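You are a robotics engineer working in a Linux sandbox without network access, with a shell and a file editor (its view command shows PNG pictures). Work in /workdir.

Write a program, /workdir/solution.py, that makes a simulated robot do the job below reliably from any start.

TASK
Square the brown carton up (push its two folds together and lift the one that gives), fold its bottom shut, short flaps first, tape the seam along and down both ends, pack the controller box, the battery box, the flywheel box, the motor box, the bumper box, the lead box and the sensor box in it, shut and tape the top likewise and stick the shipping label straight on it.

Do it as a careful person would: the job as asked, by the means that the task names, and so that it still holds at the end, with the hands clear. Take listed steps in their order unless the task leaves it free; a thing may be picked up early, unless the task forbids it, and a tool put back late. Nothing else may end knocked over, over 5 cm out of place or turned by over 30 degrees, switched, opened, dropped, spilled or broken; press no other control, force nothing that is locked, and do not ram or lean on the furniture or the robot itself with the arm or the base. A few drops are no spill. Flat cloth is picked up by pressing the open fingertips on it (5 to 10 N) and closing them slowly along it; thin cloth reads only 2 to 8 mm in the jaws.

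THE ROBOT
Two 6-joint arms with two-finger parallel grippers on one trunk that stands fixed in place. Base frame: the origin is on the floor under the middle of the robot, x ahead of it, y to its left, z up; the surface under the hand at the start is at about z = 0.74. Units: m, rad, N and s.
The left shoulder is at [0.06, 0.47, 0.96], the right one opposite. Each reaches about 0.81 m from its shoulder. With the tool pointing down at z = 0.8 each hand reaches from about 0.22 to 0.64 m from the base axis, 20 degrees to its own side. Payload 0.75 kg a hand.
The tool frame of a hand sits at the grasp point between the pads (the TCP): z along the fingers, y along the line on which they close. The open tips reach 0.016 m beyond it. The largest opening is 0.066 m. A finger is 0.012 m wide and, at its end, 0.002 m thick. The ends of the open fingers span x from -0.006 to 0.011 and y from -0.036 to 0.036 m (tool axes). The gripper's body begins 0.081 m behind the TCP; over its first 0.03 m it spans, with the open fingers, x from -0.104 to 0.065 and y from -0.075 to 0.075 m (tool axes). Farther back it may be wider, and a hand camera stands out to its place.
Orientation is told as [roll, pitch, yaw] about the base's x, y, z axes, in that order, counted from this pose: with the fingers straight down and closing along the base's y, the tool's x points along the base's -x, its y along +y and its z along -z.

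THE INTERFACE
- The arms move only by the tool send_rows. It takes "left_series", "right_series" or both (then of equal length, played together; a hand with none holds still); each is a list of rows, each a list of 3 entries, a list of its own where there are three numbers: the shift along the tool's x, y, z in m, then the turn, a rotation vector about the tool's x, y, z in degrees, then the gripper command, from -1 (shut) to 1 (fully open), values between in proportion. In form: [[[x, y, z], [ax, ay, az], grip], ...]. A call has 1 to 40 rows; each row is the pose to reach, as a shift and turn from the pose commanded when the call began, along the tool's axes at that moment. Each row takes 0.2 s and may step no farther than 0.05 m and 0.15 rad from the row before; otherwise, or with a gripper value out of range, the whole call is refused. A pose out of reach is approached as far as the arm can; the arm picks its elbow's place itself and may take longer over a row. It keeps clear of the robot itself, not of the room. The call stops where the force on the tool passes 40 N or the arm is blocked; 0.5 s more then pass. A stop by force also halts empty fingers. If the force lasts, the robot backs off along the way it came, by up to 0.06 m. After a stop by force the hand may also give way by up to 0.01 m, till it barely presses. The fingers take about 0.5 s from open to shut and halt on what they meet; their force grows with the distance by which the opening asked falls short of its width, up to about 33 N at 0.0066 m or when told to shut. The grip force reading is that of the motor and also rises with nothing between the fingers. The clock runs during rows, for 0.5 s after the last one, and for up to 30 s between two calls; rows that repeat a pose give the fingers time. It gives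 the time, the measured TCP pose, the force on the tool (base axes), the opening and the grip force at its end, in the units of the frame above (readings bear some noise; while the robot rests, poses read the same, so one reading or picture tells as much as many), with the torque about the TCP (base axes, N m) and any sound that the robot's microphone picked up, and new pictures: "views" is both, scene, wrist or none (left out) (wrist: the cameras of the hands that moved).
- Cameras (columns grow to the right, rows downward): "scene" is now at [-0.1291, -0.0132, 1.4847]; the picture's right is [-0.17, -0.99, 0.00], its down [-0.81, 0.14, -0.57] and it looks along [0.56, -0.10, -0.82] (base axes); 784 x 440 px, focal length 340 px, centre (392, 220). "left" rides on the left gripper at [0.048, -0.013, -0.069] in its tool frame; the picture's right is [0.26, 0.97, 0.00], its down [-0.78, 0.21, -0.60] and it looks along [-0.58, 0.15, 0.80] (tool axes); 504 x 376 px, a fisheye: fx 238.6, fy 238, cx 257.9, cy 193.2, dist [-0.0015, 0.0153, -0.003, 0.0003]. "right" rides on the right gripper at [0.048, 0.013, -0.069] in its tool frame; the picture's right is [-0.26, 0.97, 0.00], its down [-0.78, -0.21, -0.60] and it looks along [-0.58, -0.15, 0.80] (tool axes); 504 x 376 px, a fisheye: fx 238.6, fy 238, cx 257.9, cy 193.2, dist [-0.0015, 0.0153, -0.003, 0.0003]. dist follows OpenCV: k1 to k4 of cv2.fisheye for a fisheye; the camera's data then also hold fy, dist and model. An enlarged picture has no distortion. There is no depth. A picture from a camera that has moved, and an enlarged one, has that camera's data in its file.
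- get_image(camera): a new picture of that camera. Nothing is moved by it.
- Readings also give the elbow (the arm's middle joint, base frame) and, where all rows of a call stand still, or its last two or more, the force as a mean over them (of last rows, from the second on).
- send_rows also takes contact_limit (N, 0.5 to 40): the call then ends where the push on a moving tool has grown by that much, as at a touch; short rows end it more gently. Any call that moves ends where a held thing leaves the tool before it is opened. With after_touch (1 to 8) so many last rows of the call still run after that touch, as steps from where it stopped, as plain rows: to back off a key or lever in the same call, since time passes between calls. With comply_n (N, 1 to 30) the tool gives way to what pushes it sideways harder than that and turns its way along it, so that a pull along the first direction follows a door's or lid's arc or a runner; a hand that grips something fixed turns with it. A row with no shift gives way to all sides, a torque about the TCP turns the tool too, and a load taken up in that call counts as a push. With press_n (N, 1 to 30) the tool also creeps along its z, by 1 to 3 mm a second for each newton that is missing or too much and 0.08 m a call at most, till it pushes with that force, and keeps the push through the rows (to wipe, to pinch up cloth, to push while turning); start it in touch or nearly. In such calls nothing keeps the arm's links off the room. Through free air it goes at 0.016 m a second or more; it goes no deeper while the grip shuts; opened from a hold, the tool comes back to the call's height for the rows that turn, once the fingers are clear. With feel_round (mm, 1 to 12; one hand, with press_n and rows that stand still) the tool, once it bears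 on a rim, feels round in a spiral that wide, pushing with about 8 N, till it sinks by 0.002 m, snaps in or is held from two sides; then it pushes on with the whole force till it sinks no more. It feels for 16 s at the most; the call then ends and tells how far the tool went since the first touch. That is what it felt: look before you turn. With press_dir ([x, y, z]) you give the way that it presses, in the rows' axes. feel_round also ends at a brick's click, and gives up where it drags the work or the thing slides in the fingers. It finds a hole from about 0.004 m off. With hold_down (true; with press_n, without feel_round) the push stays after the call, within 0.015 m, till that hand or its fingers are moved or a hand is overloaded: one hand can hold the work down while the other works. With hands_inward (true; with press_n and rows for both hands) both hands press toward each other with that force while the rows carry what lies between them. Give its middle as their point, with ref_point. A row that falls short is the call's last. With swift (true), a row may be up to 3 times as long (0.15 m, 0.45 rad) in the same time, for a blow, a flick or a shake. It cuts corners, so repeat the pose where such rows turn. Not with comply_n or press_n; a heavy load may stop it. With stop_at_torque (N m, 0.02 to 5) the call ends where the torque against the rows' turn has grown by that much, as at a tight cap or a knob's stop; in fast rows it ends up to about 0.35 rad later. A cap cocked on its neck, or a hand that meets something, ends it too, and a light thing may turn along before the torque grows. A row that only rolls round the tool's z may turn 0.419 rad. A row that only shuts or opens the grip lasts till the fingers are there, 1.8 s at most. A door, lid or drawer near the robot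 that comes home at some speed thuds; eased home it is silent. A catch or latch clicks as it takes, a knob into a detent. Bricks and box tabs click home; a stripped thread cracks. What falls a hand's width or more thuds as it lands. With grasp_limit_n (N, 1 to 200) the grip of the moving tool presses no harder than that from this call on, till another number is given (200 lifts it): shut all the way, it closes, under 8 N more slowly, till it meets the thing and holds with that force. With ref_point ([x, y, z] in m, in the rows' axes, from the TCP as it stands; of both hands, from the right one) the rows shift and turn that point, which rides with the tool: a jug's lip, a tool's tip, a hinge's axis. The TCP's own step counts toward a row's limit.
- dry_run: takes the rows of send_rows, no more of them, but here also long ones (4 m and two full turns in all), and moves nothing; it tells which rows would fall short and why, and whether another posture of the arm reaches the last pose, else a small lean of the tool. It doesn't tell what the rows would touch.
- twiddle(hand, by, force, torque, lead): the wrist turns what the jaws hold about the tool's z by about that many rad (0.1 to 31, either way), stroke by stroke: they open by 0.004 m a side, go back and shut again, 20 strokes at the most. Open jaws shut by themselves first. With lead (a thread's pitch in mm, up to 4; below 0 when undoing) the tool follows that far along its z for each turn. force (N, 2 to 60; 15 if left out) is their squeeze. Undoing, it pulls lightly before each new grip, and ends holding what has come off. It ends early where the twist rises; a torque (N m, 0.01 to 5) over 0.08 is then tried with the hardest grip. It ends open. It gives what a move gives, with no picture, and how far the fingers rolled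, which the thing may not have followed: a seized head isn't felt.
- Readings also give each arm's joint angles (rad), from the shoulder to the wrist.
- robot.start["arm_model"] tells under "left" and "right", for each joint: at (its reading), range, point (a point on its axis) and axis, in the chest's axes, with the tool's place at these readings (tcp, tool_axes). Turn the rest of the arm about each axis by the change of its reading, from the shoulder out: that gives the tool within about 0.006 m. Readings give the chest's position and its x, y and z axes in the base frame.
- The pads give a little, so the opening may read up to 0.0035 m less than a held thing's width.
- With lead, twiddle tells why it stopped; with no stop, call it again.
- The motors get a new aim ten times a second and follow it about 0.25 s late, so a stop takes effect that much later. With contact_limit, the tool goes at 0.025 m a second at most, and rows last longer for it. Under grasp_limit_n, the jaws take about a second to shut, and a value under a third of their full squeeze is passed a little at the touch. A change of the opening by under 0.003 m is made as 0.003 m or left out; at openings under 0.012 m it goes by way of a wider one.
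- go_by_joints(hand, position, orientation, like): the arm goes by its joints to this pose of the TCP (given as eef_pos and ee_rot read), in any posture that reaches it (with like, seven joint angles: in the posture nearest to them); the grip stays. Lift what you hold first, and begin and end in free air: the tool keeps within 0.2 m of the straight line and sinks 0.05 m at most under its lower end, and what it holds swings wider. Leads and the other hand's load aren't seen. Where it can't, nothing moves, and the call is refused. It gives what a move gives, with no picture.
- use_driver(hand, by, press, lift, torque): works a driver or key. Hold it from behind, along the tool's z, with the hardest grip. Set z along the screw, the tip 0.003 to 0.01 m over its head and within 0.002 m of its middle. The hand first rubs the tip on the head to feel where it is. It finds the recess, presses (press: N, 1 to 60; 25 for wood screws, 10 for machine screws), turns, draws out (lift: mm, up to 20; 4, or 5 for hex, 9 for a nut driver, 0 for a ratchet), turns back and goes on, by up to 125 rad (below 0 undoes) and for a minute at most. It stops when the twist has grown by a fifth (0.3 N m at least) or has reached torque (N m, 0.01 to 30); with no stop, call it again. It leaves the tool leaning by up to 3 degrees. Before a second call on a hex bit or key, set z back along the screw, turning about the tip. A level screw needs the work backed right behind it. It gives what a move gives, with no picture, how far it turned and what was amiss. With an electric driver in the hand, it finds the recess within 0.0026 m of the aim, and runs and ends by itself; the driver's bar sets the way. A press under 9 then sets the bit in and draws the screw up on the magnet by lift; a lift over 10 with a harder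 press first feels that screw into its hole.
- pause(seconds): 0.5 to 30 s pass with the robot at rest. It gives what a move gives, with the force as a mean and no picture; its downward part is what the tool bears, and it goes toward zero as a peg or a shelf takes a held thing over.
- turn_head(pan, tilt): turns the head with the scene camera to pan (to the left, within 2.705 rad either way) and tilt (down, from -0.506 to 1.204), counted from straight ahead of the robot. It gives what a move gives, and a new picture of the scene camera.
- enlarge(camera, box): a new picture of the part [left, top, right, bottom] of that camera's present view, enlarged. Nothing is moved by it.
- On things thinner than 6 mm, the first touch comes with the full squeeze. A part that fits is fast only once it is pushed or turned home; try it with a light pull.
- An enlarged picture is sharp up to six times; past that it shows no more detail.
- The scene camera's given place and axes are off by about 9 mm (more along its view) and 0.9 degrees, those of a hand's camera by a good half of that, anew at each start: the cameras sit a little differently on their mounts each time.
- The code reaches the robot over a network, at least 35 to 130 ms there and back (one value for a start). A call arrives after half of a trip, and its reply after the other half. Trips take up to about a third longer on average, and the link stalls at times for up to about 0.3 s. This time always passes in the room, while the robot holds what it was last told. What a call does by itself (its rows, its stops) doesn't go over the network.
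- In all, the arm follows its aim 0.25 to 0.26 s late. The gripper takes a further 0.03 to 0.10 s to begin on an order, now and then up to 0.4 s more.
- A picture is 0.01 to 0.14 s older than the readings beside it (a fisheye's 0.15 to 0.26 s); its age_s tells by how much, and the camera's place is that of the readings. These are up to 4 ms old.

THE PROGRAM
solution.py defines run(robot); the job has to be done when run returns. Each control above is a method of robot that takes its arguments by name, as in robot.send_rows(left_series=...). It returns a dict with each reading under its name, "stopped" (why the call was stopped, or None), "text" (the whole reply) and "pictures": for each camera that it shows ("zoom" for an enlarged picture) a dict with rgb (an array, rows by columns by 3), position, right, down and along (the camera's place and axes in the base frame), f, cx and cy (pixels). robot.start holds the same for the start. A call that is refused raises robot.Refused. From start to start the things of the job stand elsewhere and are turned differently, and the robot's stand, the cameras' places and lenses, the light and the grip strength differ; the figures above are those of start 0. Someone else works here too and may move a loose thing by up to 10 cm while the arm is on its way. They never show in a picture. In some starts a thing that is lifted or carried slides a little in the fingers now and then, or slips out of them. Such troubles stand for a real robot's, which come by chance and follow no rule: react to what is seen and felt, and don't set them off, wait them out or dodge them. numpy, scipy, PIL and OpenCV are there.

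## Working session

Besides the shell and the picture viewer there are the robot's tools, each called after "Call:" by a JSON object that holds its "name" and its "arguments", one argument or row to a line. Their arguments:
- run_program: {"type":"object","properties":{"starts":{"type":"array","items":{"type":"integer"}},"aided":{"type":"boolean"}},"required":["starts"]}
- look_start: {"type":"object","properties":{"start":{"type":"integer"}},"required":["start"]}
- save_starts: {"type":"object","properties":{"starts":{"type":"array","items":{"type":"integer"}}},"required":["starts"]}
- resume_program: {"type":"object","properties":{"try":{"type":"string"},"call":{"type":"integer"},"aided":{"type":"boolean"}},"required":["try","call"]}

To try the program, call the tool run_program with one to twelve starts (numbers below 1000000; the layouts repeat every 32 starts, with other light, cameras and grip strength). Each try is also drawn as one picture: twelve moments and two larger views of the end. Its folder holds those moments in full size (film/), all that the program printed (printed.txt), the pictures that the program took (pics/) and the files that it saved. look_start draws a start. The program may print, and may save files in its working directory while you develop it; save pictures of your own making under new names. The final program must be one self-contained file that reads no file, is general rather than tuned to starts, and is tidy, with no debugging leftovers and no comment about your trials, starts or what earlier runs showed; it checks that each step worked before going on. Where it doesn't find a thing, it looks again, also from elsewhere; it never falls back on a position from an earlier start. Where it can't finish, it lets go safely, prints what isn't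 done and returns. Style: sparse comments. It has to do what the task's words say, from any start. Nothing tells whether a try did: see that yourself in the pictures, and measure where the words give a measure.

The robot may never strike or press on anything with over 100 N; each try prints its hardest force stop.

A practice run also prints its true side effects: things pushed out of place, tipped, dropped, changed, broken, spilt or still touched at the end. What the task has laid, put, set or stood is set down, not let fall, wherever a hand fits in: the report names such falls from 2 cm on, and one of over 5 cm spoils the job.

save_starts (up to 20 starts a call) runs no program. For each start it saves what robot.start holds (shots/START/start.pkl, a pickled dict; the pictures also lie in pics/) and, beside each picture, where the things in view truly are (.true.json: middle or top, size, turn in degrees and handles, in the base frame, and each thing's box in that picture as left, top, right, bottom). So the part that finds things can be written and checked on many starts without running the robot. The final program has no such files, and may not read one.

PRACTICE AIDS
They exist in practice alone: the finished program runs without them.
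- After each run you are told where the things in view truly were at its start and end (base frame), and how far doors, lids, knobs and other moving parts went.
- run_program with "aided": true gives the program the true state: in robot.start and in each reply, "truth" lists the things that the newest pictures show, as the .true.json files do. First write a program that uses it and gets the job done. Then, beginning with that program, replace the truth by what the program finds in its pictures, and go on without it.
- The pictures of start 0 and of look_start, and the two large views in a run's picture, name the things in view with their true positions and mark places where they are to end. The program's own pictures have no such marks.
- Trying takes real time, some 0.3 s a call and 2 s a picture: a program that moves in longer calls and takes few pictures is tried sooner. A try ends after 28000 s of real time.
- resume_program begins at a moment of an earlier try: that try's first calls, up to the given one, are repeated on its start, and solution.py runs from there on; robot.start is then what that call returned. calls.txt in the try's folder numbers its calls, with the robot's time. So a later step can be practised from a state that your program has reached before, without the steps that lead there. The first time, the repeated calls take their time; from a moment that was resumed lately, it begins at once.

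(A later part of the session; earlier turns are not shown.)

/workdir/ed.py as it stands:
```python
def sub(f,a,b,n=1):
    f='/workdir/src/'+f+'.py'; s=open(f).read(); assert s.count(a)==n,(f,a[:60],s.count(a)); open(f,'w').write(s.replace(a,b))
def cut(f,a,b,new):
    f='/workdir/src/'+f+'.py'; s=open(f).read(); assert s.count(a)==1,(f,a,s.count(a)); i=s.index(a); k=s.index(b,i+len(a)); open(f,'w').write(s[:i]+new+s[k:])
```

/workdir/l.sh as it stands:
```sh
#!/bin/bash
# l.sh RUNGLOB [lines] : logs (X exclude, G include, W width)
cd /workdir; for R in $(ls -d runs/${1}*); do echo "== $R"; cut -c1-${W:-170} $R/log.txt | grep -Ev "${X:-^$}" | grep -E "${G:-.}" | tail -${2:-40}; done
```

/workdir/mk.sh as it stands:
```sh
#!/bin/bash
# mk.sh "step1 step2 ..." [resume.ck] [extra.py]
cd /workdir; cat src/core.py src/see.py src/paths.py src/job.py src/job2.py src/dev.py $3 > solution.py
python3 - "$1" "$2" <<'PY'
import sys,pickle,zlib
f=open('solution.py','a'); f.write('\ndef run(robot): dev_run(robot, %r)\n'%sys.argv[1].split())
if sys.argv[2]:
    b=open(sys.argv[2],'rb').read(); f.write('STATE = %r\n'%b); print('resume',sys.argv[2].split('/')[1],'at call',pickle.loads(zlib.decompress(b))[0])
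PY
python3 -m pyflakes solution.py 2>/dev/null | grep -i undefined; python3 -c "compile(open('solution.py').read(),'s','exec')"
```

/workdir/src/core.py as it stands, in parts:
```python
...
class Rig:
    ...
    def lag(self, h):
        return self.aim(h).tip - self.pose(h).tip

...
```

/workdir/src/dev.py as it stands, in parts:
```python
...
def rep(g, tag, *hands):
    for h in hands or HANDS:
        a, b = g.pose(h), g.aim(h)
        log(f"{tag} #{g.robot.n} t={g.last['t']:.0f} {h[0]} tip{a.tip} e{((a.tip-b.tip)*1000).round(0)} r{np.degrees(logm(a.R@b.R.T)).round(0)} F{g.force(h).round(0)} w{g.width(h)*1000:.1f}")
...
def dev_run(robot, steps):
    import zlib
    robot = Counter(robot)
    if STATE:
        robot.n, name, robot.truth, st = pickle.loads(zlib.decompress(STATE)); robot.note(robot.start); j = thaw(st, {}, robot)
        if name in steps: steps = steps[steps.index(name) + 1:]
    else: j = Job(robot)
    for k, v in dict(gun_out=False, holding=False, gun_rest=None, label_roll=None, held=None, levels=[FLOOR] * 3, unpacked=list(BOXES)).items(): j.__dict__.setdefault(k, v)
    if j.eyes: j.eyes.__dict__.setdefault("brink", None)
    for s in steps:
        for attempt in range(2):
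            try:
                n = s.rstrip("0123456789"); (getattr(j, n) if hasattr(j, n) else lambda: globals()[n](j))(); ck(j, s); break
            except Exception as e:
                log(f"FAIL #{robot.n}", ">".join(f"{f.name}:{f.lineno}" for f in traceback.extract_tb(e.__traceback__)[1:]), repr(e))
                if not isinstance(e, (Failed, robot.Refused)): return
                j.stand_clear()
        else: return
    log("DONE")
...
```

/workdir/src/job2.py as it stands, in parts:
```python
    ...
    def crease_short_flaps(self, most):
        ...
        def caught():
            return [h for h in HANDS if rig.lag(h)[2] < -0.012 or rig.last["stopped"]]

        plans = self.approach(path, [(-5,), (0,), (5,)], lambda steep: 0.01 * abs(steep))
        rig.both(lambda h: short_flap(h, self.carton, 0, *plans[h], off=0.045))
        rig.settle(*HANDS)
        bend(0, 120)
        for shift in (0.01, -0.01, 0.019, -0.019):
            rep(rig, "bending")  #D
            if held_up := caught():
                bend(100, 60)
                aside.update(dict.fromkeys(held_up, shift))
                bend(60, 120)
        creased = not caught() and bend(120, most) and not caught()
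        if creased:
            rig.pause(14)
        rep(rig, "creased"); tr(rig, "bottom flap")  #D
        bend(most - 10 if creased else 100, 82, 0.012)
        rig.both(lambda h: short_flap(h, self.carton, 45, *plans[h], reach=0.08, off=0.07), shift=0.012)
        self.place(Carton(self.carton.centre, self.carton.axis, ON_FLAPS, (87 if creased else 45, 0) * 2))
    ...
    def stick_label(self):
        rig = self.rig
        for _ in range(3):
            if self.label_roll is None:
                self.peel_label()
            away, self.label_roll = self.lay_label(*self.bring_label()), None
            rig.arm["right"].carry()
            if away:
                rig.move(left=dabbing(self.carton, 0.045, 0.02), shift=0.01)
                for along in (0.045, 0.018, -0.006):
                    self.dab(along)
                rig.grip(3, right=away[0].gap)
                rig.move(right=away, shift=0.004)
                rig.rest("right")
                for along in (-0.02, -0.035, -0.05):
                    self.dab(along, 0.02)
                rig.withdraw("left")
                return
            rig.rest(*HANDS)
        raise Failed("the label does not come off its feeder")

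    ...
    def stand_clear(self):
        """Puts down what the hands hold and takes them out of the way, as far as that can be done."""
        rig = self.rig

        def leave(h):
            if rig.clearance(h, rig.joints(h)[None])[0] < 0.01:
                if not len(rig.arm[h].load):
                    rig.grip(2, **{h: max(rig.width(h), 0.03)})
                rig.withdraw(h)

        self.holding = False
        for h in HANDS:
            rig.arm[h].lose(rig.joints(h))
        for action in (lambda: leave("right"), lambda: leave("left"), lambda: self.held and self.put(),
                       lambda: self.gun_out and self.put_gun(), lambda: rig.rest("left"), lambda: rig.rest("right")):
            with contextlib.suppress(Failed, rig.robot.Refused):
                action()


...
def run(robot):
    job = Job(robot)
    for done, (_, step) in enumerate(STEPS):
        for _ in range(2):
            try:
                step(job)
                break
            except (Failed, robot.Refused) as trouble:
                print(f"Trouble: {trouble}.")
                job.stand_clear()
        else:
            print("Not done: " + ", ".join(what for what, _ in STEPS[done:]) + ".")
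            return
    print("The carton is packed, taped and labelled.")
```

```bash
cd /workdir && W=150 G='bending|creased|STOP|FAIL|DONE|T back|heights|taped|seam' ./l.sh 118 30
```

```text
== runs/118_start6
bending #342 t=789 l tip[0.389 0.013 0.933] e[13. -1. 38.] r[-4. -3.  2.] F[-6. 10. 18.] w0.0
bending #342 t=789 r tip[ 0.414 -0.116  0.901] e[ 3. -1.  7.] r[ 0. -1.  0.] F[-2. -3.  3.] w0.0
bending #344 t=796 l tip[0.371 0.011 0.903] e[ 4. -2.  9.] r[-1. -1.  0.] F[-1.  2.  2.] w0.0
bending #344 t=796 r tip[ 0.411 -0.113  0.9  ] e[0. 2. 5.] r[ 0. -1.  0.] F[-4. -3.  3.] w0.0
bending #344 t=796 l tip[0.371 0.011 0.903] e[ 4. -2.  9.] r[-1. -1.  0.] F[-1.  2.  2.] w0.0
bending #344 t=796 r tip[ 0.411 -0.113  0.9  ] e[0. 2. 5.] r[ 0. -1.  0.] F[-4. -3.  3.] w0.0
bending #344 t=796 l tip[0.371 0.011 0.903] e[ 4. -2.  9.] r[-1. -1.  0.] F[-1.  2.  2.] w0.0
bending #344 t=796 r tip[ 0.411 -0.113  0.9  ] e[0. 2. 5.] r[ 0. -1.  0.] F[-4. -3.  3.] w0.0
creased #346 t=813 l tip[0.361 0.035 0.874] e[-0. -2.  6.] r[-1. -1. -0.] F[ 2. -4.  3.] w0.0
creased #346 t=813 r tip[ 0.413 -0.139  0.868] e[-4. -0. -1.] r[-0.  0.  0.] F[-2.  2.  3.] w0.0
   T back b=-0; front b=0; left b=155; right b=154
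   T back b=90; back t=0; front b=90; front t=1; left b=94; left t=0; right b=93; right t=0
heights [0.009 0.008]
seam [0.55 0.54 0.53 0.52 0.51 0.53 0.52 0.52 0.52 0.01 0.02 0.01]
taped [0.28 0.23 0.2 ]
DONE
```

```bash
cd /workdir && cat > /tmp/e1.py <<'EOF'
from ed import *
sub('job2','rig.lag(h)[2] < -0.012 or rig.last["stopped"]]','rig.lag(h)[2] < -0.02 or rig.last["stopped"]]')
sub('job2','''            rep(rig, "bending")  #D
            if held_up := caught():
''','''            if held_up := caught():
                rep(rig, "bending")  #D
''')
sub('job2','with contextlib.suppress(Failed, rig.robot.Refused):','with contextlib.suppress(Exception):')
sub('job2','''        for _ in range(2):
            try:
                step(job)
                break
            except (Failed, robot.Refused) as trouble:''','''        for _ in range(3):
            try:
                step(job)
                break
            except Exception as trouble:''')
sub('dev','for attempt in range(2):','for attempt in range(3):')
sub('dev','''                if not isinstance(e, (Failed, robot.Refused)): return
''','')
EOF
python3 /tmp/e1.py; ./mk.sh "$(cat ALL)"
```

```text
(no output)
```

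Call:
{"name": "run_program", "arguments": {
  "starts": [36,37,38,39,40,41,42,43,44,47],
  "aided": true
}}

```text
start 36: the program ran to its end; ended at 2155 s after 1097 calls; force stops 0; side effects: none; picture: runs/119_start36/film.png
truly, at the start (base frame, m): brown carton middle [0.397, -0.094, 0.742], turned -99.0 degrees; controller box middle [0.467, 0.358, 0.752], turned -38.0 degrees; brown carton inside top [0.353, -0.086, 0.828], turned -99.0 degrees; battery box middle [0.438, 0.12, 0.756], turned 152.0 degrees; flywheel box middle [0.603, -0.038, 0.75], turned 142.0 degrees; motor box middle [0.294, 0.127, 0.759], turned -130.0 degrees; bumper box middle [0.623, 0.191, 0.754], turned -89.0 degrees; lead box middle [0.578, 0.109, 0.753], turned -19.0 degrees; sensor box middle [0.404, 0.208, 0.751], turned -10.0 degrees; shipping label middle [0.696, -0.303, 0.815], turned -105.0 degrees; brown carton front bottom flap middle [0.305, -0.079, 0.742], turned to 0.0 degrees (shut 90.0, open 0.0); brown carton left bottom flap middle [0.314, -0.045, 0.749], turned to 0.0 degrees (shut 90.0, open 0.0); brown carton left wall middle [0.403, -0.059, 0.749], turned to 2.0 degrees (shut 90.0, open 0.0); brown carton back bottom flap middle [0.278, -0.246, 0.752], turned to 0.0 degrees (shut 90.0, open 0.0); brown carton back wall middle [0.37, -0.261, 0.752], turned to 178.0 degrees (shut 90.0, open 0.0); brown carton left top flap middle [0.492, -0.073, 0.749], turned to 0.0 degrees (shut 90.0, open 0.0)
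truly, at the end (base frame, m): brown carton middle [0.449, 0.007, 0.792], turned -65.0 degrees; controller box middle [0.34, 0.038, 0.759], turned -64.0 degrees; brown carton inside top [0.371, -0.03, 0.748], turned -65.0 degrees; battery box middle [0.339, 0.038, 0.787], turned -66.0 degrees; flywheel box middle [0.372, -0.031, 0.753], turned 26.0 degrees; motor box middle [0.372, -0.029, 0.782], turned 26.0 degrees; bumper box middle [0.402, -0.097, 0.761], turned 115.0 degrees; lead box middle [0.401, -0.097, 0.788], turned -65.0 degrees; sensor box middle [0.371, -0.028, 0.812], turned 26.0 degrees; shipping label middle [0.406, -0.008, 0.845], turned 25.0 degrees; red tape gun middle [0.455, -0.484, 0.769], turned 11.0 degrees
truly, parts that move: brown carton front bottom flap turns from 90 (shut) to 0 (open) degrees: 0 at the start, -0.3 to 90.4 on the way, 90 at the end; brown carton left bottom flap turns from 90 (shut) to 0 (open) degrees: 0 at the start, 0 to 150.4 on the way, 89.7 at the end; brown carton left wall turns from 90 (shut) to 0 (open) degrees: 2 at the start, 2 to 135 on the way, 92 at the end; brown carton back bottom flap turns from 90 (shut) to 0 (open) degrees: 0 at the start, -0.2 to 90.3 on the way, 90 at the end; brown carton back wall turns from 90 (shut) to 0 (open) degrees: 178 at the start, 45 to 178 on the way, 88 at the end; brown carton left top flap turns from 90 (shut) to 0 (open) degrees: 0 at the start, -0.6 to 107.4 on the way, 89.7 at the end; brown carton back top flap turns from 90 (shut) to 0 (open) degrees: 0 at the start, -0.7 to 90.3 on the way, 89.7 at the end; brown carton right bottom flap turns from 90 (shut) to 0 (open) degrees: -0 at the start, -1.4 to 154.5 on the way, 89.7 at the end

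start 37: the program ran to its end; ended at 2058 s after 1053 calls; force stops 0; side effects: none; picture: runs/119_start37/film.png
truly, at the start (base frame, m): controller box middle [0.422, 0.144, 0.752], turned 4.0 degrees; brown carton inside top [0.4, -0.024, 0.828], turned -93.0 degrees; battery box middle [0.542, 0.164, 0.756], turned -16.0 degrees; flywheel box middle [0.648, 0.227, 0.75], turned -107.0 degrees; motor box middle [0.421, 0.22, 0.759], turned -165.0 degrees; bumper box middle [0.522, 0.311, 0.754], turned 112.0 degrees; lead box middle [0.65, -0.101, 0.753], turned -80.0 degrees; sensor box middle [0.352, 0.254, 0.751], turned 93.0 degrees; shipping label middle [0.653, -0.381, 0.815], turned -88.0 degrees; brown carton back bottom flap middle [0.343, -0.191, 0.752], turned to 0.0 degrees (shut 90.0, open 0.0); brown carton front bottom flap middle [0.351, -0.021, 0.742], turned to 0.0 degrees (shut 90.0, open 0.0); brown carton left bottom flap middle [0.356, 0.014, 0.749], turned to 0.0 degrees (shut 90.0, open 0.0); brown carton back wall middle [0.437, -0.195, 0.752], turned to 178.0 degrees (shut 90.0, open 0.0); brown carton left wall middle [0.446, 0.009, 0.749], turned to 2.0 degrees (shut 90.0, open 0.0); brown carton left top flap middle [0.536, 0.005, 0.749], turned to 0.0 degrees (shut 90.0, open 0.0); brown carton back top flap middle [0.53, -0.2, 0.752], turned to 0.0 degrees (shut 90.0, open 0.0)
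truly, at the end (base frame, m): brown carton middle [0.445, 0.01, 0.792], turned -62.0 degrees; controller box middle [0.33, 0.043, 0.759], turned 118.0 degrees; brown carton inside top [0.368, -0.031, 0.748], turned -62.0 degrees; battery box middle [0.331, 0.036, 0.787], turned 117.0 degrees; flywheel box middle [0.368, -0.034, 0.753], turned 28.0 degrees; motor box middle [0.37, -0.032, 0.782], turned 118.0 degrees; bumper box middle [0.402, -0.098, 0.761], turned 117.0 degrees; lead box middle [0.4, -0.097, 0.788], turned 117.0 degrees; sensor box middle [0.369, -0.032, 0.812], turned -152.0 degrees; shipping label middle [0.404, -0.005, 0.845], turned 27.0 degrees; red tape gun middle [0.428, -0.444, 0.769], turned 16.0 degrees
truly, parts that move: brown carton back bottom flap turns from 90 (shut) to 0 (open) degrees: 0 at the start, 0 to 90.4 on the way, 90 at the end; brown carton front bottom flap turns from 90 (shut) to 0 (open) degrees: 0 at the start, 0 to 90.4 on the way, 90 at the end; brown carton left bottom flap turns from 90 (shut) to 0 (open) degrees: 0 at the start, -0.6 to 154 on the way, 89.7 at the end; brown carton back wall turns from 90 (shut) to 0 (open) degrees: 178 at the start, 45 to 178 on the way, 88 at the end; brown carton left wall turns from 90 (shut) to 0 (open) degrees: 2 at the start, 2 to 94.4 on the way, 92 at the end; brown carton left top flap turns from 90 (shut) to 0 (open) degrees: 0 at the start, -0.6 to 107.9 on the way, 89.9 at the end; brown carton back top flap turns from 90 (shut) to 0 (open) degrees: 0 at the start, -0.2 to 90.3 on the way, 90 at the end; brown carton front top flap turns from 90 (shut) to 0 (open) degrees: 0 at the start, -1.5 to 90.3 on the way, 90.2 at the end

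start 38: the program ran to its end; ended at 1833 s after 895 calls; force stops 0; side effects: none; picture: runs/119_start38/film.png
truly, at the start (base frame, m): brown carton middle [0.44, 0.01, 0.742], turned -97.0 degrees; controller box middle [0.433, 0.253, 0.752], turned -36.0 degrees; brown carton inside top [0.395, 0.016, 0.828], turned -97.0 degrees; battery box middle [0.346, 0.374, 0.756], turned -58.0 degrees; flywheel box middle [0.463, 0.428, 0.75], turned 15.0 degrees; motor box middle [0.335, 0.206, 0.759], turned -43.0 degrees; bumper box middle [0.635, 0.118, 0.754], turned 131.0 degrees; lead box middle [0.552, 0.308, 0.753], turned 155.0 degrees; sensor box middle [0.557, 0.212, 0.751], turned 35.0 degrees; shipping label middle [0.72, -0.287, 0.815], turned -95.0 degrees; brown carton left bottom flap middle [0.355, 0.056, 0.749], turned to 0.0 degrees (shut 90.0, open 0.0); brown carton left wall middle [0.444, 0.045, 0.749], turned to 2.0 degrees (shut 90.0, open 0.0); brown carton front bottom flap middle [0.347, 0.022, 0.742], turned to 0.0 degrees (shut 90.0, open 0.0); brown carton back bottom flap middle [0.325, -0.146, 0.752], turned to 0.0 degrees (shut 90.0, open 0.0); brown carton left top flap middle [0.533, 0.034, 0.749], turned to 0.0 degrees (shut 90.0, open 0.0); brown carton back wall middle [0.418, -0.158, 0.752], turned to 178.0 degrees (shut 90.0, open 0.0)
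truly, at the end (base frame, m): brown carton middle [0.488, 0.012, 0.792], turned -63.0 degrees; controller box middle [0.374, 0.042, 0.759], turned 118.0 degrees; brown carton inside top [0.41, -0.027, 0.748], turned -63.0 degrees; battery box middle [0.373, 0.041, 0.787], turned 119.0 degrees; flywheel box middle [0.409, -0.028, 0.753], turned 115.0 degrees; motor box middle [0.408, -0.025, 0.782], turned -62.0 degrees; bumper box middle [0.441, -0.094, 0.761], turned -64.0 degrees; lead box middle [0.441, -0.09, 0.788], turned 117.0 degrees; sensor box middle [0.411, -0.029, 0.812], turned -153.0 degrees; shipping label middle [0.445, -0.005, 0.845], turned 26.0 degrees; red tape gun middle [0.487, -0.4, 0.769], turned -1.0 degrees
truly, parts that move: brown carton left bottom flap turns from 90 (shut) to 0 (open) degrees: 0 at the start, -0.2 to 153.4 on the way, 89.7 at the end; brown carton left wall turns from 90 (shut) to 0 (open) degrees: 2 at the start, 2 to 93.7 on the way, 92 at the end; brown carton front bottom flap turns from 90 (shut) to 0 (open) degrees: 0 at the start, 0 to 90.4 on the way, 90 at the end; brown carton back bottom flap turns from 90 (shut) to 0 (open) degrees: 0 at the start, -0.7 to 90.4 on the way, 90 at the end; brown carton left top flap turns from 90 (shut) to 0 (open) degrees: 0 at the start, -0.6 to 107.9 on the way, 89.9 at the end; brown carton back wall turns from 90 (shut) to 0 (open) degrees: 178 at the start, 45 to 178 on the way, 88 at the end; brown carton front top flap turns from 90 (shut) to 0 (open) degrees: 0 at the start, -0.1 to 90.3 on the way, 90.2 at the end; brown carton right bottom flap turns from 90 (shut) to 0 (open) degrees: -0 at the start, -0.7 to 154.6 on the way, 89.7 at the end

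start 39: the program ran to its end; ended at 2104 s after 1036 calls; force stops 0; side effects: none; picture: runs/119_start39/film.png
truly, at the start (base frame, m): controller box middle [0.527, 0.411, 0.752], turned 75.0 degrees; brown carton inside top [0.422, 0.045, 0.828], turned -90.0 degrees; battery box middle [0.318, 0.339, 0.756], turned -111.0 degrees; flywheel box middle [0.687, 0.157, 0.75], turned -78.0 degrees; motor box middle [0.431, 0.338, 0.759], turned -42.0 degrees; bumper box middle [0.568, 0.209, 0.754], turned 19.0 degrees; lead box middle [0.658, -0.143, 0.753], turned -175.0 degrees; sensor box middle [0.439, 0.256, 0.751], turned -141.0 degrees; shipping label middle [0.717, -0.24, 0.815], turned -90.0 degrees; brown carton back bottom flap middle [0.373, -0.125, 0.752], turned to 0.0 degrees (shut 90.0, open 0.0); brown carton left bottom flap middle [0.377, 0.08, 0.749], turned to 0.0 degrees (shut 90.0, open 0.0); brown carton front bottom flap middle [0.373, 0.045, 0.742], turned to 0.0 degrees (shut 90.0, open 0.0); brown carton back wall middle [0.467, -0.125, 0.752], turned to 178.0 degrees (shut 90.0, open 0.0); brown carton left wall middle [0.467, 0.08, 0.749], turned to 2.0 degrees (shut 90.0, open 0.0); brown carton left top flap middle [0.557, 0.08, 0.749], turned to 0.0 degrees (shut 90.0, open 0.0); brown carton back top flap middle [0.561, -0.125, 0.752], turned to 0.0 degrees (shut 90.0, open 0.0)
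truly, at the end (base frame, m): brown carton middle [0.481, 0.009, 0.792], turned -62.0 degrees; controller box middle [0.367, 0.035, 0.759], turned -62.0 degrees; brown carton inside top [0.405, -0.032, 0.748], turned -62.0 degrees; battery box middle [0.368, 0.03, 0.787], turned 118.0 degrees; flywheel box middle [0.404, -0.036, 0.753], turned -62.0 degrees; motor box middle [0.403, -0.034, 0.782], turned 119.0 degrees; bumper box middle [0.439, -0.099, 0.761], turned -62.0 degrees; lead box middle [0.439, -0.102, 0.788], turned -61.0 degrees; sensor box middle [0.403, -0.034, 0.812], turned 29.0 degrees; shipping label middle [0.441, -0.009, 0.845], turned 28.0 degrees; red tape gun middle [0.485, -0.356, 0.769], turned 6.0 degrees
truly, parts that move: brown carton back bottom flap turns from 90 (shut) to 0 (open) degrees: 0 at the start, 0 to 90.3 on the way, 90 at the end; brown carton left bottom flap turns from 90 (shut) to 0 (open) degrees: 0 at the start, -0.8 to 152.9 on the way, 89.7 at the end; brown carton front bottom flap turns from 90 (shut) to 0 (open) degrees: 0 at the start, 0 to 90.4 on the way, 90 at the end; brown carton back wall turns from 90 (shut) to 0 (open) degrees: 178 at the start, 45 to 178 on the way, 87.9 at the end; brown carton left wall turns from 90 (shut) to 0 (open) degrees: 2 at the start, 2 to 135 on the way, 92.1 at the end; brown carton left top flap turns from 90 (shut) to 0 (open) degrees: 0 at the start, -0.1 to 103.4 on the way, 89.9 at the end; brown carton back top flap turns from 90 (shut) to 0 (open) degrees: 0 at the start, -1.7 to 90.3 on the way, 89.9 at the end; brown carton front top flap turns from 90 (shut) to 0 (open) degrees: 0 at the start, -0.7 to 90.3 on the way, 90.2 at the end

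start 40: the program ran to its end; ended at 2031 s after 1030 calls; force stops 0; side effects: none; picture: runs/119_start40/film.png
truly, at the start (base frame, m): brown carton middle [0.365, -0.118, 0.742], turned -72.0 degrees; controller box middle [0.596, -0.043, 0.752], turned 27.0 degrees; brown carton inside top [0.323, -0.132, 0.828], turned -72.0 degrees; battery box middle [0.331, 0.246, 0.756], turned 76.0 degrees; flywheel box middle [0.443, 0.294, 0.75], turned 127.0 degrees; motor box middle [0.373, 0.143, 0.759], turned 74.0 degrees; bumper box middle [0.573, 0.184, 0.754], turned -94.0 degrees; lead box middle [0.538, 0.058, 0.753], turned -88.0 degrees; sensor box middle [0.618, 0.277, 0.751], turned 21.0 degrees; shipping label middle [0.748, -0.349, 0.815], turned -96.0 degrees; brown carton back wall middle [0.419, -0.279, 0.752], turned to 178.0 degrees (shut 90.0, open 0.0); brown carton left wall middle [0.354, -0.085, 0.749], turned to 2.0 degrees (shut 90.0, open 0.0); brown carton front bottom flap middle [0.276, -0.148, 0.742], turned to 0.0 degrees (shut 90.0, open 0.0); brown carton back bottom flap middle [0.33, -0.309, 0.752], turned to 0.0 degrees (shut 90.0, open 0.0); brown carton left bottom flap middle [0.269, -0.113, 0.749], turned to 0.0 degrees (shut 90.0, open 0.0); brown carton front top flap middle [0.454, -0.088, 0.742], turned to 0.0 degrees (shut 90.0, open 0.0)
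truly, at the end (base frame, m): brown carton middle [0.456, 0.004, 0.792], turned -64.0 degrees; controller box middle [0.338, 0.033, 0.759], turned -65.0 degrees; brown carton inside top [0.378, -0.034, 0.748], turned -64.0 degrees; battery box middle [0.339, 0.029, 0.787], turned 114.0 degrees; flywheel box middle [0.376, -0.038, 0.753], turned -63.0 degrees; motor box middle [0.377, -0.038, 0.782], turned -65.0 degrees; bumper box middle [0.408, -0.097, 0.761], turned -63.0 degrees; lead box middle [0.41, -0.102, 0.788], turned 116.0 degrees; sensor box middle [0.378, -0.037, 0.812], turned -153.0 degrees; shipping label middle [0.413, -0.015, 0.845], turned 26.0 degrees; red tape gun middle [0.519, -0.538, 0.769], turned -1.0 degrees
truly, parts that move: brown carton back wall turns from 90 (shut) to 0 (open) degrees: 178 at the start, 45 to 178 on the way, 88.8 at the end; brown carton left wall turns from 90 (shut) to 0 (open) degrees: 2 at the start, 2 to 93.6 on the way, 91.2 at the end; brown carton front bottom flap turns from 90 (shut) to 0 (open) degrees: 0 at the start, -0.1 to 90.4 on the way, 90 at the end; brown carton back bottom flap turns from 90 (shut) to 0 (open) degrees: 0 at the start, -0.8 to 90.4 on the way, 90 at the end; brown carton left bottom flap turns from 90 (shut) to 0 (open) degrees: 0 at the start, -2.5 to 153.5 on the way, 89.7 at the end; brown carton front top flap turns from 90 (shut) to 0 (open) degrees: 0 at the start, 0 to 90.3 on the way, 90.2 at the end; brown carton left top flap turns from 90 (shut) to 0 (open) degrees: 0 at the start, -0.9 to 102.7 on the way, 89.9 at the end; brown carton back top flap turns from 90 (shut) to 0 (open) degrees: 0 at the start, -0.6 to 90.3 on the way, 90 at the end

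start 41: the program ran to its end; ended at 1952 s after 954 calls; force stops 0; side effects: none; picture: runs/119_start41/film.png
truly, at the start (base frame, m): brown carton middle [0.319, 0.164, 0.742], turned -85.0 degrees; controller box middle [0.518, 0.5, 0.752], turned 121.0 degrees; brown carton inside top [0.274, 0.16, 0.828], turned -85.0 degrees; battery box middle [0.389, 0.356, 0.756], turned 129.0 degrees; flywheel box middle [0.526, 0.343, 0.75], turned -22.0 degrees; motor box middle [0.41, 0.508, 0.759], turned -99.0 degrees; bumper box middle [0.552, 0.252, 0.754], turned 54.0 degrees; lead box middle [0.531, 0.135, 0.753], turned -45.0 degrees; sensor box middle [0.287, 0.433, 0.751], turned 73.0 degrees; shipping label middle [0.706, -0.189, 0.815], turned -83.0 degrees; brown carton back bottom flap middle [0.241, -0.014, 0.752], turned to 0.0 degrees (shut 90.0, open 0.0); brown carton back wall middle [0.335, -0.005, 0.752], turned to 178.0 degrees (shut 90.0, open 0.0); brown carton back top flap middle [0.428, 0.004, 0.752], turned to 0.0 degrees (shut 90.0, open 0.0); brown carton front bottom flap middle [0.225, 0.155, 0.742], turned to 0.0 degrees (shut 90.0, open 0.0); brown carton left bottom flap middle [0.226, 0.19, 0.749], turned to 0.0 degrees (shut 90.0, open 0.0); brown carton left wall middle [0.315, 0.199, 0.749], turned to 2.0 degrees (shut 90.0, open 0.0)
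truly, at the end (base frame, m): brown carton middle [0.449, 0.007, 0.792], turned -61.0 degrees; controller box middle [0.336, 0.028, 0.759], turned -55.0 degrees; brown carton inside top [0.373, -0.035, 0.748], turned -61.0 degrees; battery box middle [0.337, 0.03, 0.787], turned -57.0 degrees; flywheel box middle [0.37, -0.038, 0.753], turned 121.0 degrees; motor box middle [0.373, -0.041, 0.782], turned 30.0 degrees; bumper box middle [0.408, -0.101, 0.761], turned -60.0 degrees; lead box middle [0.408, -0.1, 0.788], turned -61.0 degrees; sensor box middle [0.373, -0.04, 0.812], turned -151.0 degrees; shipping label middle [0.404, -0.013, 0.845], turned 28.0 degrees; red tape gun middle [0.455, -0.333, 0.769], turned -13.0 degrees
truly, parts that move: brown carton back bottom flap turns from 90 (shut) to 0 (open) degrees: 0 at the start, -0.3 to 90.4 on the way, 90 at the end; brown carton back wall turns from 90 (shut) to 0 (open) degrees: 178 at the start, 45 to 178 on the way, 88.4 at the end; brown carton back top flap turns from 90 (shut) to 0 (open) degrees: 0 at the start, -0.8 to 90.3 on the way, 90 at the end; brown carton front bottom flap turns from 90 (shut) to 0 (open) degrees: 0 at the start, 0 to 90.4 on the way, 90 at the end; brown carton left bottom flap turns from 90 (shut) to 0 (open) degrees: 0 at the start, -1.2 to 152.8 on the way, 89.7 at the end; brown carton left wall turns from 90 (shut) to 0 (open) degrees: 2 at the start, 2 to 94.6 on the way, 91.6 at the end; brown carton left top flap turns from 90 (shut) to 0 (open) degrees: 0 at the start, -0.8 to 100.4 on the way, 89.9 at the end; brown carton front top flap turns from 90 (shut) to 0 (open) degrees: 0 at the start, -0.7 to 90.3 on the way, 90.2 at the end

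start 42: the program ran to its end; ended at 2037 s after 1027 calls; force stops 0; side effects: none; picture: runs/119_start42/film.png
truly, at the start (base frame, m): brown carton middle [0.348, -0.097, 0.742], turned -88.0 degrees; controller box middle [0.331, 0.225, 0.752], turned 4.0 degrees; brown carton inside top [0.303, -0.098, 0.828], turned -88.0 degrees; battery box middle [0.578, 0.265, 0.756], turned -28.0 degrees; flywheel box middle [0.529, 0.17, 0.75], turned 3.0 degrees; motor box middle [0.449, 0.078, 0.759], turned 107.0 degrees; bumper box middle [0.642, 0.117, 0.754], turned -50.0 degrees; lead box middle [0.639, -0.069, 0.753], turned 34.0 degrees; sensor box middle [0.345, 0.116, 0.751], turned 118.0 degrees; shipping label middle [0.708, -0.419, 0.815], turned -99.0 degrees; brown carton back wall middle [0.353, -0.267, 0.752], turned to 178.0 degrees (shut 90.0, open 0.0); brown carton back top flap middle [0.446, -0.264, 0.752], turned to 0.0 degrees (shut 90.0, open 0.0); brown carton back bottom flap middle [0.259, -0.269, 0.752], turned to 0.0 degrees (shut 90.0, open 0.0); brown carton left wall middle [0.346, -0.062, 0.749], turned to 2.0 degrees (shut 90.0, open 0.0); brown carton front top flap middle [0.441, -0.094, 0.742], turned to 0.0 degrees (shut 90.0, open 0.0); brown carton left bottom flap middle [0.257, -0.064, 0.749], turned to 0.0 degrees (shut 90.0, open 0.0)
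truly, at the end (base frame, m): brown carton middle [0.452, 0.008, 0.792], turned -63.0 degrees; controller box middle [0.34, 0.039, 0.759], turned -62.0 degrees; brown carton inside top [0.375, -0.031, 0.748], turned -63.0 degrees; battery box middle [0.339, 0.035, 0.787], turned 117.0 degrees; flywheel box middle [0.373, -0.03, 0.753], turned 117.0 degrees; motor box middle [0.374, -0.028, 0.782], turned 118.0 degrees; bumper box middle [0.408, -0.094, 0.761], turned -63.0 degrees; lead box middle [0.408, -0.096, 0.788], turned -63.0 degrees; sensor box middle [0.375, -0.029, 0.812], turned -153.0 degrees; shipping label middle [0.409, -0.009, 0.845], turned 27.0 degrees; red tape gun middle [0.459, -0.51, 0.769], turned -8.0 degrees
truly, parts that move: brown carton back wall turns from 90 (shut) to 0 (open) degrees: 178 at the start, 45 to 178 on the way, 88.2 at the end; brown carton back top flap turns from 90 (shut) to 0 (open) degrees: 0 at the start, 0 to 90.3 on the way, 89.9 at the end; brown carton back bottom flap turns from 90 (shut) to 0 (open) degrees: 0 at the start, -0.4 to 90.4 on the way, 90 at the end; brown carton left wall turns from 90 (shut) to 0 (open) degrees: 2 at the start, 2 to 94.4 on the way, 91.8 at the end; brown carton front top flap turns from 90 (shut) to 0 (open) degrees: 0 at the start, -1 to 90.3 on the way, 90.2 at the end; brown carton left bottom flap turns from 90 (shut) to 0 (open) degrees: 0 at the start, -0.4 to 154.5 on the way, 89.7 at the end; brown carton front bottom flap turns from 90 (shut) to 0 (open) degrees: 0 at the start, 0 to 90.4 on the way, 90 at the end; brown carton left top flap turns from 90 (shut) to 0 (open) degrees: 0 at the start, -0.1 to 106.4 on the way, 89.9 at the end

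start 43: the program ran to its end; ended at 2068 s after 1025 calls; force stops 0; side effects: none; picture: runs/119_start43/film.png
truly, at the start (base frame, m): brown carton middle [0.417, -0.005, 0.742], turned -90.0 degrees; controller box middle [0.618, 0.136, 0.752], turned -88.0 degrees; brown carton inside top [0.372, -0.005, 0.828], turned -90.0 degrees; battery box middle [0.414, 0.182, 0.756], turned -91.0 degrees; flywheel box middle [0.65, 0.247, 0.75], turned -83.0 degrees; motor box middle [0.296, 0.331, 0.759], turned 24.0 degrees; bumper box middle [0.417, 0.359, 0.754], turned -29.0 degrees; lead box middle [0.632, -0.101, 0.753], turned 69.0 degrees; sensor box middle [0.54, 0.175, 0.751], turned -18.0 degrees; shipping label middle [0.667, -0.29, 0.815], turned -90.0 degrees; brown carton back bottom flap middle [0.323, -0.175, 0.752], turned to 0.0 degrees (shut 90.0, open 0.0); brown carton front bottom flap middle [0.323, -0.005, 0.742], turned to 0.0 degrees (shut 90.0, open 0.0); brown carton back wall middle [0.417, -0.175, 0.752], turned to 178.0 degrees (shut 90.0, open 0.0); brown carton left bottom flap middle [0.327, 0.03, 0.749], turned to 0.0 degrees (shut 90.0, open 0.0); brown carton left wall middle [0.417, 0.03, 0.749], turned to 2.0 degrees (shut 90.0, open 0.0); brown carton back top flap middle [0.511, -0.175, 0.752], turned to 0.0 degrees (shut 90.0, open 0.0)
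truly, at the end (base frame, m): brown carton middle [0.447, 0.002, 0.792], turned -65.0 degrees; controller box middle [0.337, 0.029, 0.759], turned 115.0 degrees; brown carton inside top [0.368, -0.035, 0.748], turned -65.0 degrees; battery box middle [0.336, 0.036, 0.787], turned 113.0 degrees; flywheel box middle [0.369, -0.037, 0.753], turned 114.0 degrees; motor box middle [0.367, -0.037, 0.782], turned 115.0 degrees; bumper box middle [0.399, -0.1, 0.761], turned 114.0 degrees; lead box middle [0.4, -0.102, 0.788], turned -66.0 degrees; sensor box middle [0.367, -0.037, 0.812], turned -154.0 degrees; shipping label middle [0.403, -0.014, 0.845], turned 24.0 degrees; red tape gun middle [0.436, -0.403, 0.769], turned 6.0 degrees
truly, parts that move: brown carton back bottom flap turns from 90 (shut) to 0 (open) degrees: 0 at the start, -0.8 to 90.3 on the way, 90 at the end; brown carton front bottom flap turns from 90 (shut) to 0 (open) degrees: 0 at the start, -0.1 to 90.4 on the way, 90 at the end; brown carton back wall turns from 90 (shut) to 0 (open) degrees: 178 at the start, 45 to 178 on the way, 88.4 at the end; brown carton left bottom flap turns from 90 (shut) to 0 (open) degrees: 0 at the start, 0 to 151.1 on the way, 89.7 at the end; brown carton left wall turns from 90 (shut) to 0 (open) degrees: 2 at the start, 2 to 95.9 on the way, 91.6 at the end; brown carton back top flap turns from 90 (shut) to 0 (open) degrees: 0 at the start, -0.6 to 90.3 on the way, 89.9 at the end; brown carton left top flap turns from 90 (shut) to 0 (open) degrees: 0 at the start, 0 to 105.1 on the way, 89.9 at the end; brown carton right bottom flap turns from 90 (shut) to 0 (open) degrees: -0 at the start, -1.5 to 154.3 on the way, 89.7 at the end

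start 44: the program ran to its end; ended at 2076 s after 1096 calls; force stops 0; side effects: none; picture: runs/119_start44/film.png
truly, at the start (base frame, m): brown carton middle [0.347, -0.011, 0.742], turned -89.0 degrees; controller box middle [0.389, 0.16, 0.752], turned 178.0 degrees; brown carton inside top [0.303, -0.012, 0.828], turned -89.0 degrees; battery box middle [0.449, 0.338, 0.756], turned 148.0 degrees; flywheel box middle [0.52, 0.179, 0.75], turned -84.0 degrees; motor box middle [0.343, 0.261, 0.759], turned 109.0 degrees; bumper box middle [0.431, 0.246, 0.754], turned -18.0 degrees; lead box middle [0.551, -0.069, 0.753], turned 31.0 degrees; sensor box middle [0.627, 0.172, 0.751], turned -112.0 degrees; shipping label middle [0.668, -0.261, 0.815], turned -90.0 degrees; brown carton back wall middle [0.35, -0.181, 0.752], turned to 178.0 degrees (shut 90.0, open 0.0); brown carton left wall middle [0.347, 0.024, 0.749], turned to 2.0 degrees (shut 90.0, open 0.0); brown carton left top flap middle [0.437, 0.025, 0.749], turned to 0.0 degrees (shut 90.0, open 0.0); brown carton back bottom flap middle [0.256, -0.182, 0.752], turned to 0.0 degrees (shut 90.0, open 0.0); brown carton back top flap middle [0.444, -0.18, 0.752], turned to 0.0 degrees (shut 90.0, open 0.0); brown carton left bottom flap middle [0.257, 0.023, 0.749], turned to 0.0 degrees (shut 90.0, open 0.0)
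truly, at the end (base frame, m): brown carton middle [0.455, 0.011, 0.792], turned -63.0 degrees; controller box middle [0.346, 0.043, 0.759], turned 112.0 degrees; brown carton inside top [0.377, -0.028, 0.748], turned -63.0 degrees; battery box middle [0.353, 0.04, 0.787], turned -67.0 degrees; flywheel box middle [0.376, -0.03, 0.753], turned -62.0 degrees; motor box middle [0.378, -0.029, 0.782], turned -153.0 degrees; bumper box middle [0.409, -0.092, 0.761], turned 117.0 degrees; lead box middle [0.416, -0.094, 0.788], turned -63.0 degrees; sensor box middle [0.377, -0.031, 0.812], turned 28.0 degrees; shipping label middle [0.409, -0.006, 0.845], turned 27.0 degrees; red tape gun middle [0.42, -0.395, 0.769], turned 20.0 degrees
truly, parts that move: brown carton back wall turns from 90 (shut) to 0 (open) degrees: 178 at the start, 45 to 178 on the way, 88.6 at the end; brown carton left wall turns from 90 (shut) to 0 (open) degrees: 2 at the start, 2 to 96.5 on the way, 91.4 at the end; brown carton left top flap turns from 90 (shut) to 0 (open) degrees: 0 at the start, -0.3 to 105.6 on the way, 89.9 at the end; brown carton back bottom flap turns from 90 (shut) to 0 (open) degrees: 0 at the start, -0.1 to 90.4 on the way, 90 at the end; brown carton back top flap turns from 90 (shut) to 0 (open) degrees: 0 at the start, 0 to 90.3 on the way, 90 at the end; brown carton left bottom flap turns from 90 (shut) to 0 (open) degrees: 0 at the start, -0.5 to 153.7 on the way, 89.7 at the end; brown carton front bottom flap turns from 90 (shut) to 0 (open) degrees: 0 at the start, -0.1 to 90.4 on the way, 90 at the end; brown carton front top flap turns from 90 (shut) to 0 (open) degrees: 0 at the start, -0.8 to 90.3 on the way, 90.2 at the end

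start 47: the program ran to its end; ended at 2157 s after 1103 calls; force stops 1, the hardest at 40 N; side effects: none; picture: runs/119_start47/film.png
truly, at the start (base frame, m): brown carton middle [0.417, -0.005, 0.742], turned -90.0 degrees; controller box middle [0.618, 0.073, 0.752], turned 86.0 degrees; brown carton inside top [0.372, -0.005, 0.828], turned -90.0 degrees; battery box middle [0.416, 0.372, 0.756], turned -53.0 degrees; flywheel box middle [0.635, 0.187, 0.75], turned 124.0 degrees; motor box middle [0.302, 0.339, 0.759], turned 85.0 degrees; bumper box middle [0.543, 0.321, 0.754], turned 68.0 degrees; lead box middle [0.624, -0.093, 0.753], turned 159.0 degrees; sensor box middle [0.314, 0.257, 0.751], turned 73.0 degrees; shipping label middle [0.667, -0.29, 0.815], turned -90.0 degrees; brown carton back bottom flap middle [0.323, -0.175, 0.752], turned to 0.0 degrees (shut 90.0, open 0.0); brown carton left bottom flap middle [0.327, 0.03, 0.749], turned to 0.0 degrees (shut 90.0, open 0.0); brown carton left wall middle [0.417, 0.03, 0.749], turned to 2.0 degrees (shut 90.0, open 0.0); brown carton back wall middle [0.417, -0.175, 0.752], turned to 178.0 degrees (shut 90.0, open 0.0); brown carton front bottom flap middle [0.323, -0.005, 0.742], turned to 0.0 degrees (shut 90.0, open 0.0); brown carton left top flap middle [0.507, 0.03, 0.749], turned to 0.0 degrees (shut 90.0, open 0.0)
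truly, at the end (base frame, m): brown carton middle [0.459, 0.011, 0.792], turned -64.0 degrees; controller box middle [0.343, 0.039, 0.759], turned 118.0 degrees; brown carton inside top [0.381, -0.027, 0.748], turned -64.0 degrees; battery box middle [0.345, 0.039, 0.787], turned 116.0 degrees; flywheel box middle [0.382, -0.03, 0.753], turned -64.0 degrees; motor box middle [0.382, -0.03, 0.782], turned 116.0 degrees; bumper box middle [0.414, -0.093, 0.761], turned -64.0 degrees; lead box middle [0.414, -0.092, 0.788], turned -64.0 degrees; sensor box middle [0.38, -0.028, 0.812], turned -153.0 degrees; shipping label middle [0.416, -0.005, 0.845], turned 26.0 degrees; red tape gun middle [0.436, -0.408, 0.769], turned 4.0 degrees
truly, parts that move: brown carton back bottom flap turns from 90 (shut) to 0 (open) degrees: 0 at the start, -0.8 to 90.4 on the way, 90 at the end; brown carton left bottom flap turns from 90 (shut) to 0 (open) degrees: 0 at the start, -1 to 153.6 on the way, 89.7 at the end; brown carton left wall turns from 90 (shut) to 0 (open) degrees: 2 at the start, 2 to 93.7 on the way, 92 at the end; brown carton back wall turns from 90 (shut) to 0 (open) degrees: 178 at the start, 45 to 178 on the way, 88 at the end; brown carton front bottom flap turns from 90 (shut) to 0 (open) degrees: 0 at the start, -0.4 to 90.4 on the way, 90 at the end; brown carton left top flap turns from 90 (shut) to 0 (open) degrees: 0 at the start, -0.5 to 99.3 on the way, 90 at the end; brown carton back top flap turns from 90 (shut) to 0 (open) degrees: 0 at the start, -1 to 90.3 on the way, 89.9 at the end; brown carton front top flap turns from 90 (shut) to 0 (open) degrees: 0 at the start, -0.8 to 90.3 on the way, 90.3 at the end
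```

```bash
cd /workdir; cp -r src old/src_119; for r in runs/119_start*; do echo "${r##*_}: $(grep -E 'FAIL|DONE' $r/log.txt | cut -c1-130 | tr '\n' ' ') sq$(grep -c '^touch left' $r/log.txt) bend$(grep -c '^bending.* l ' $r/log.txt) holds$(grep -c '^heights' $r/log.txt) strips$(grep -c '^slant' $r/log.txt) fallen$(grep -c '^fallen gun' $r/log.txt) $(grep '^taped' $r/log.txt | tr -d '[]' | awk '{printf "%s ", $4}') | $(grep -h STOP $r/log.txt | sed -E 's/ +#([0-9]+) .*\((left|right) hand\): (.{0,9}).*/\1:\2:\3;/' | tr '\n' ' ' | cut -c1-120) $(grep '   label' $r/log.txt | tail -1 | cut -c1-80)"; done
```

```text
start36: DONE  sq1 bend0 holds2 strips4 fallen1 0.24 0.22 0.12 0.13  | 701:left:the held ; 975:right:the held ;     label [ 2. -1.] -0.2 share 0.87 true [ 5. -0.] 0.0 tilt 0 [0.845, 0.845]
start37: DONE  sq1 bend0 holds2 strips4 fallen0 0.27 0.32 0.22 0.24  |     label [ 4. -3.] -0.7 share 0.97 true [ 7. -3.] -1.0 tilt 0 [0.844, 0.845]
start38: DONE  sq1 bend0 holds2 strips4 fallen0 0.24 0.23 0.21 0.12  |     label [ 2. -2.] -0.5 share 0.91 true [ 4. -0.] -1.0 tilt 0 [0.845, 0.845]
start39: DONE  sq1 bend0 holds2 strips4 fallen0 0.16 0.19 0.12 0.12  |     label [ 1. -3.] -0.7 share 0.96 true [ 3. -2.] 0.0 tilt 0 [0.845, 0.845]
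start40: DONE  sq1 bend0 holds2 strips4 fallen0 0.28 0.25 0.26 0.25  | 658:left:the held ;     label [-1. -0.] -0.2 share 0.76 true [1. 1.] 0.0 tilt 0 [0.845, 0.845]
start41: DONE  sq1 bend0 holds2 strips4 fallen0 0.19 0.23 0.26 0.26  |     label [3. 1.] -1.0 share 0.99 true [4. 3.] -1.0 tilt 0 [0.844, 0.845]
start42: DONE  sq1 bend0 holds2 strips4 fallen0 0.24 0.25 0.21 0.13  | 592:left:the held ; 649:left:the held ;     label [ 1. -1.] -0.0 share 0.95 true [4. 1.] 0.0 tilt 0 [0.844, 0.845]
start43: DONE  sq1 bend0 holds2 strips4 fallen0 0.2 0.22 0.12 0.11  |     label [ 2. -0.] -0.4 share 0.97 true [4. 0.] -1.0 tilt 0 [0.845, 0.845]
start44: DONE  sq1 bend0 holds3 strips4 fallen0 0.19 0.14 0.12 0.12  |     label [3. 1.] -0.2 share 0.98 true [5. 3.] 0.0 tilt 0 [0.844, 0.845]
start47: DONE  sq2 bend0 holds2 strips4 fallen0 0.26 0.26 0.24 0.2  | 190:left:the force;     label [ 2. -2.] -0.8 share 0.98 true [ 4. -0.] 0.0 tilt 0 [0.844, 0.845]
```

View /workdir/runs/119_start38/film.png

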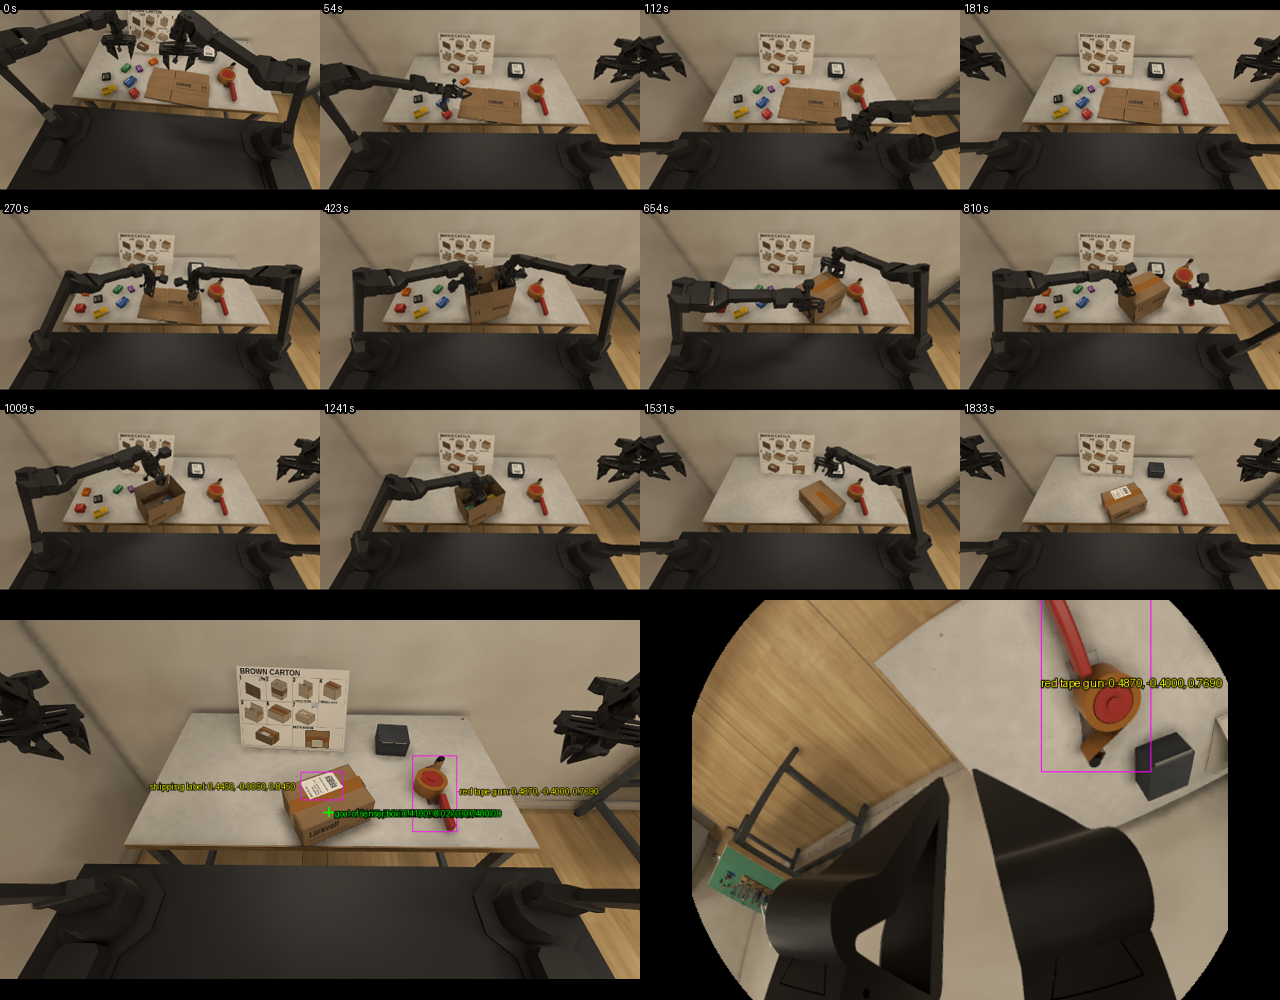

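```bash
cd /workdir; ls runs/119_start38/pics | tail -6; ls runs/119_start38/film
```

```text
908_zoom.json
908_zoom.png
957_zoom.json
957_zoom.png
958_zoom.json
958_zoom.png
00_0s.png
01_54s.png
02_112s.png
03_181s.png
04_270s.png
05_423s.png
06_654s.png
07_810s.png
08_1009s.png
09_1241s.png
10_1531s.png
11_1833s.png
```

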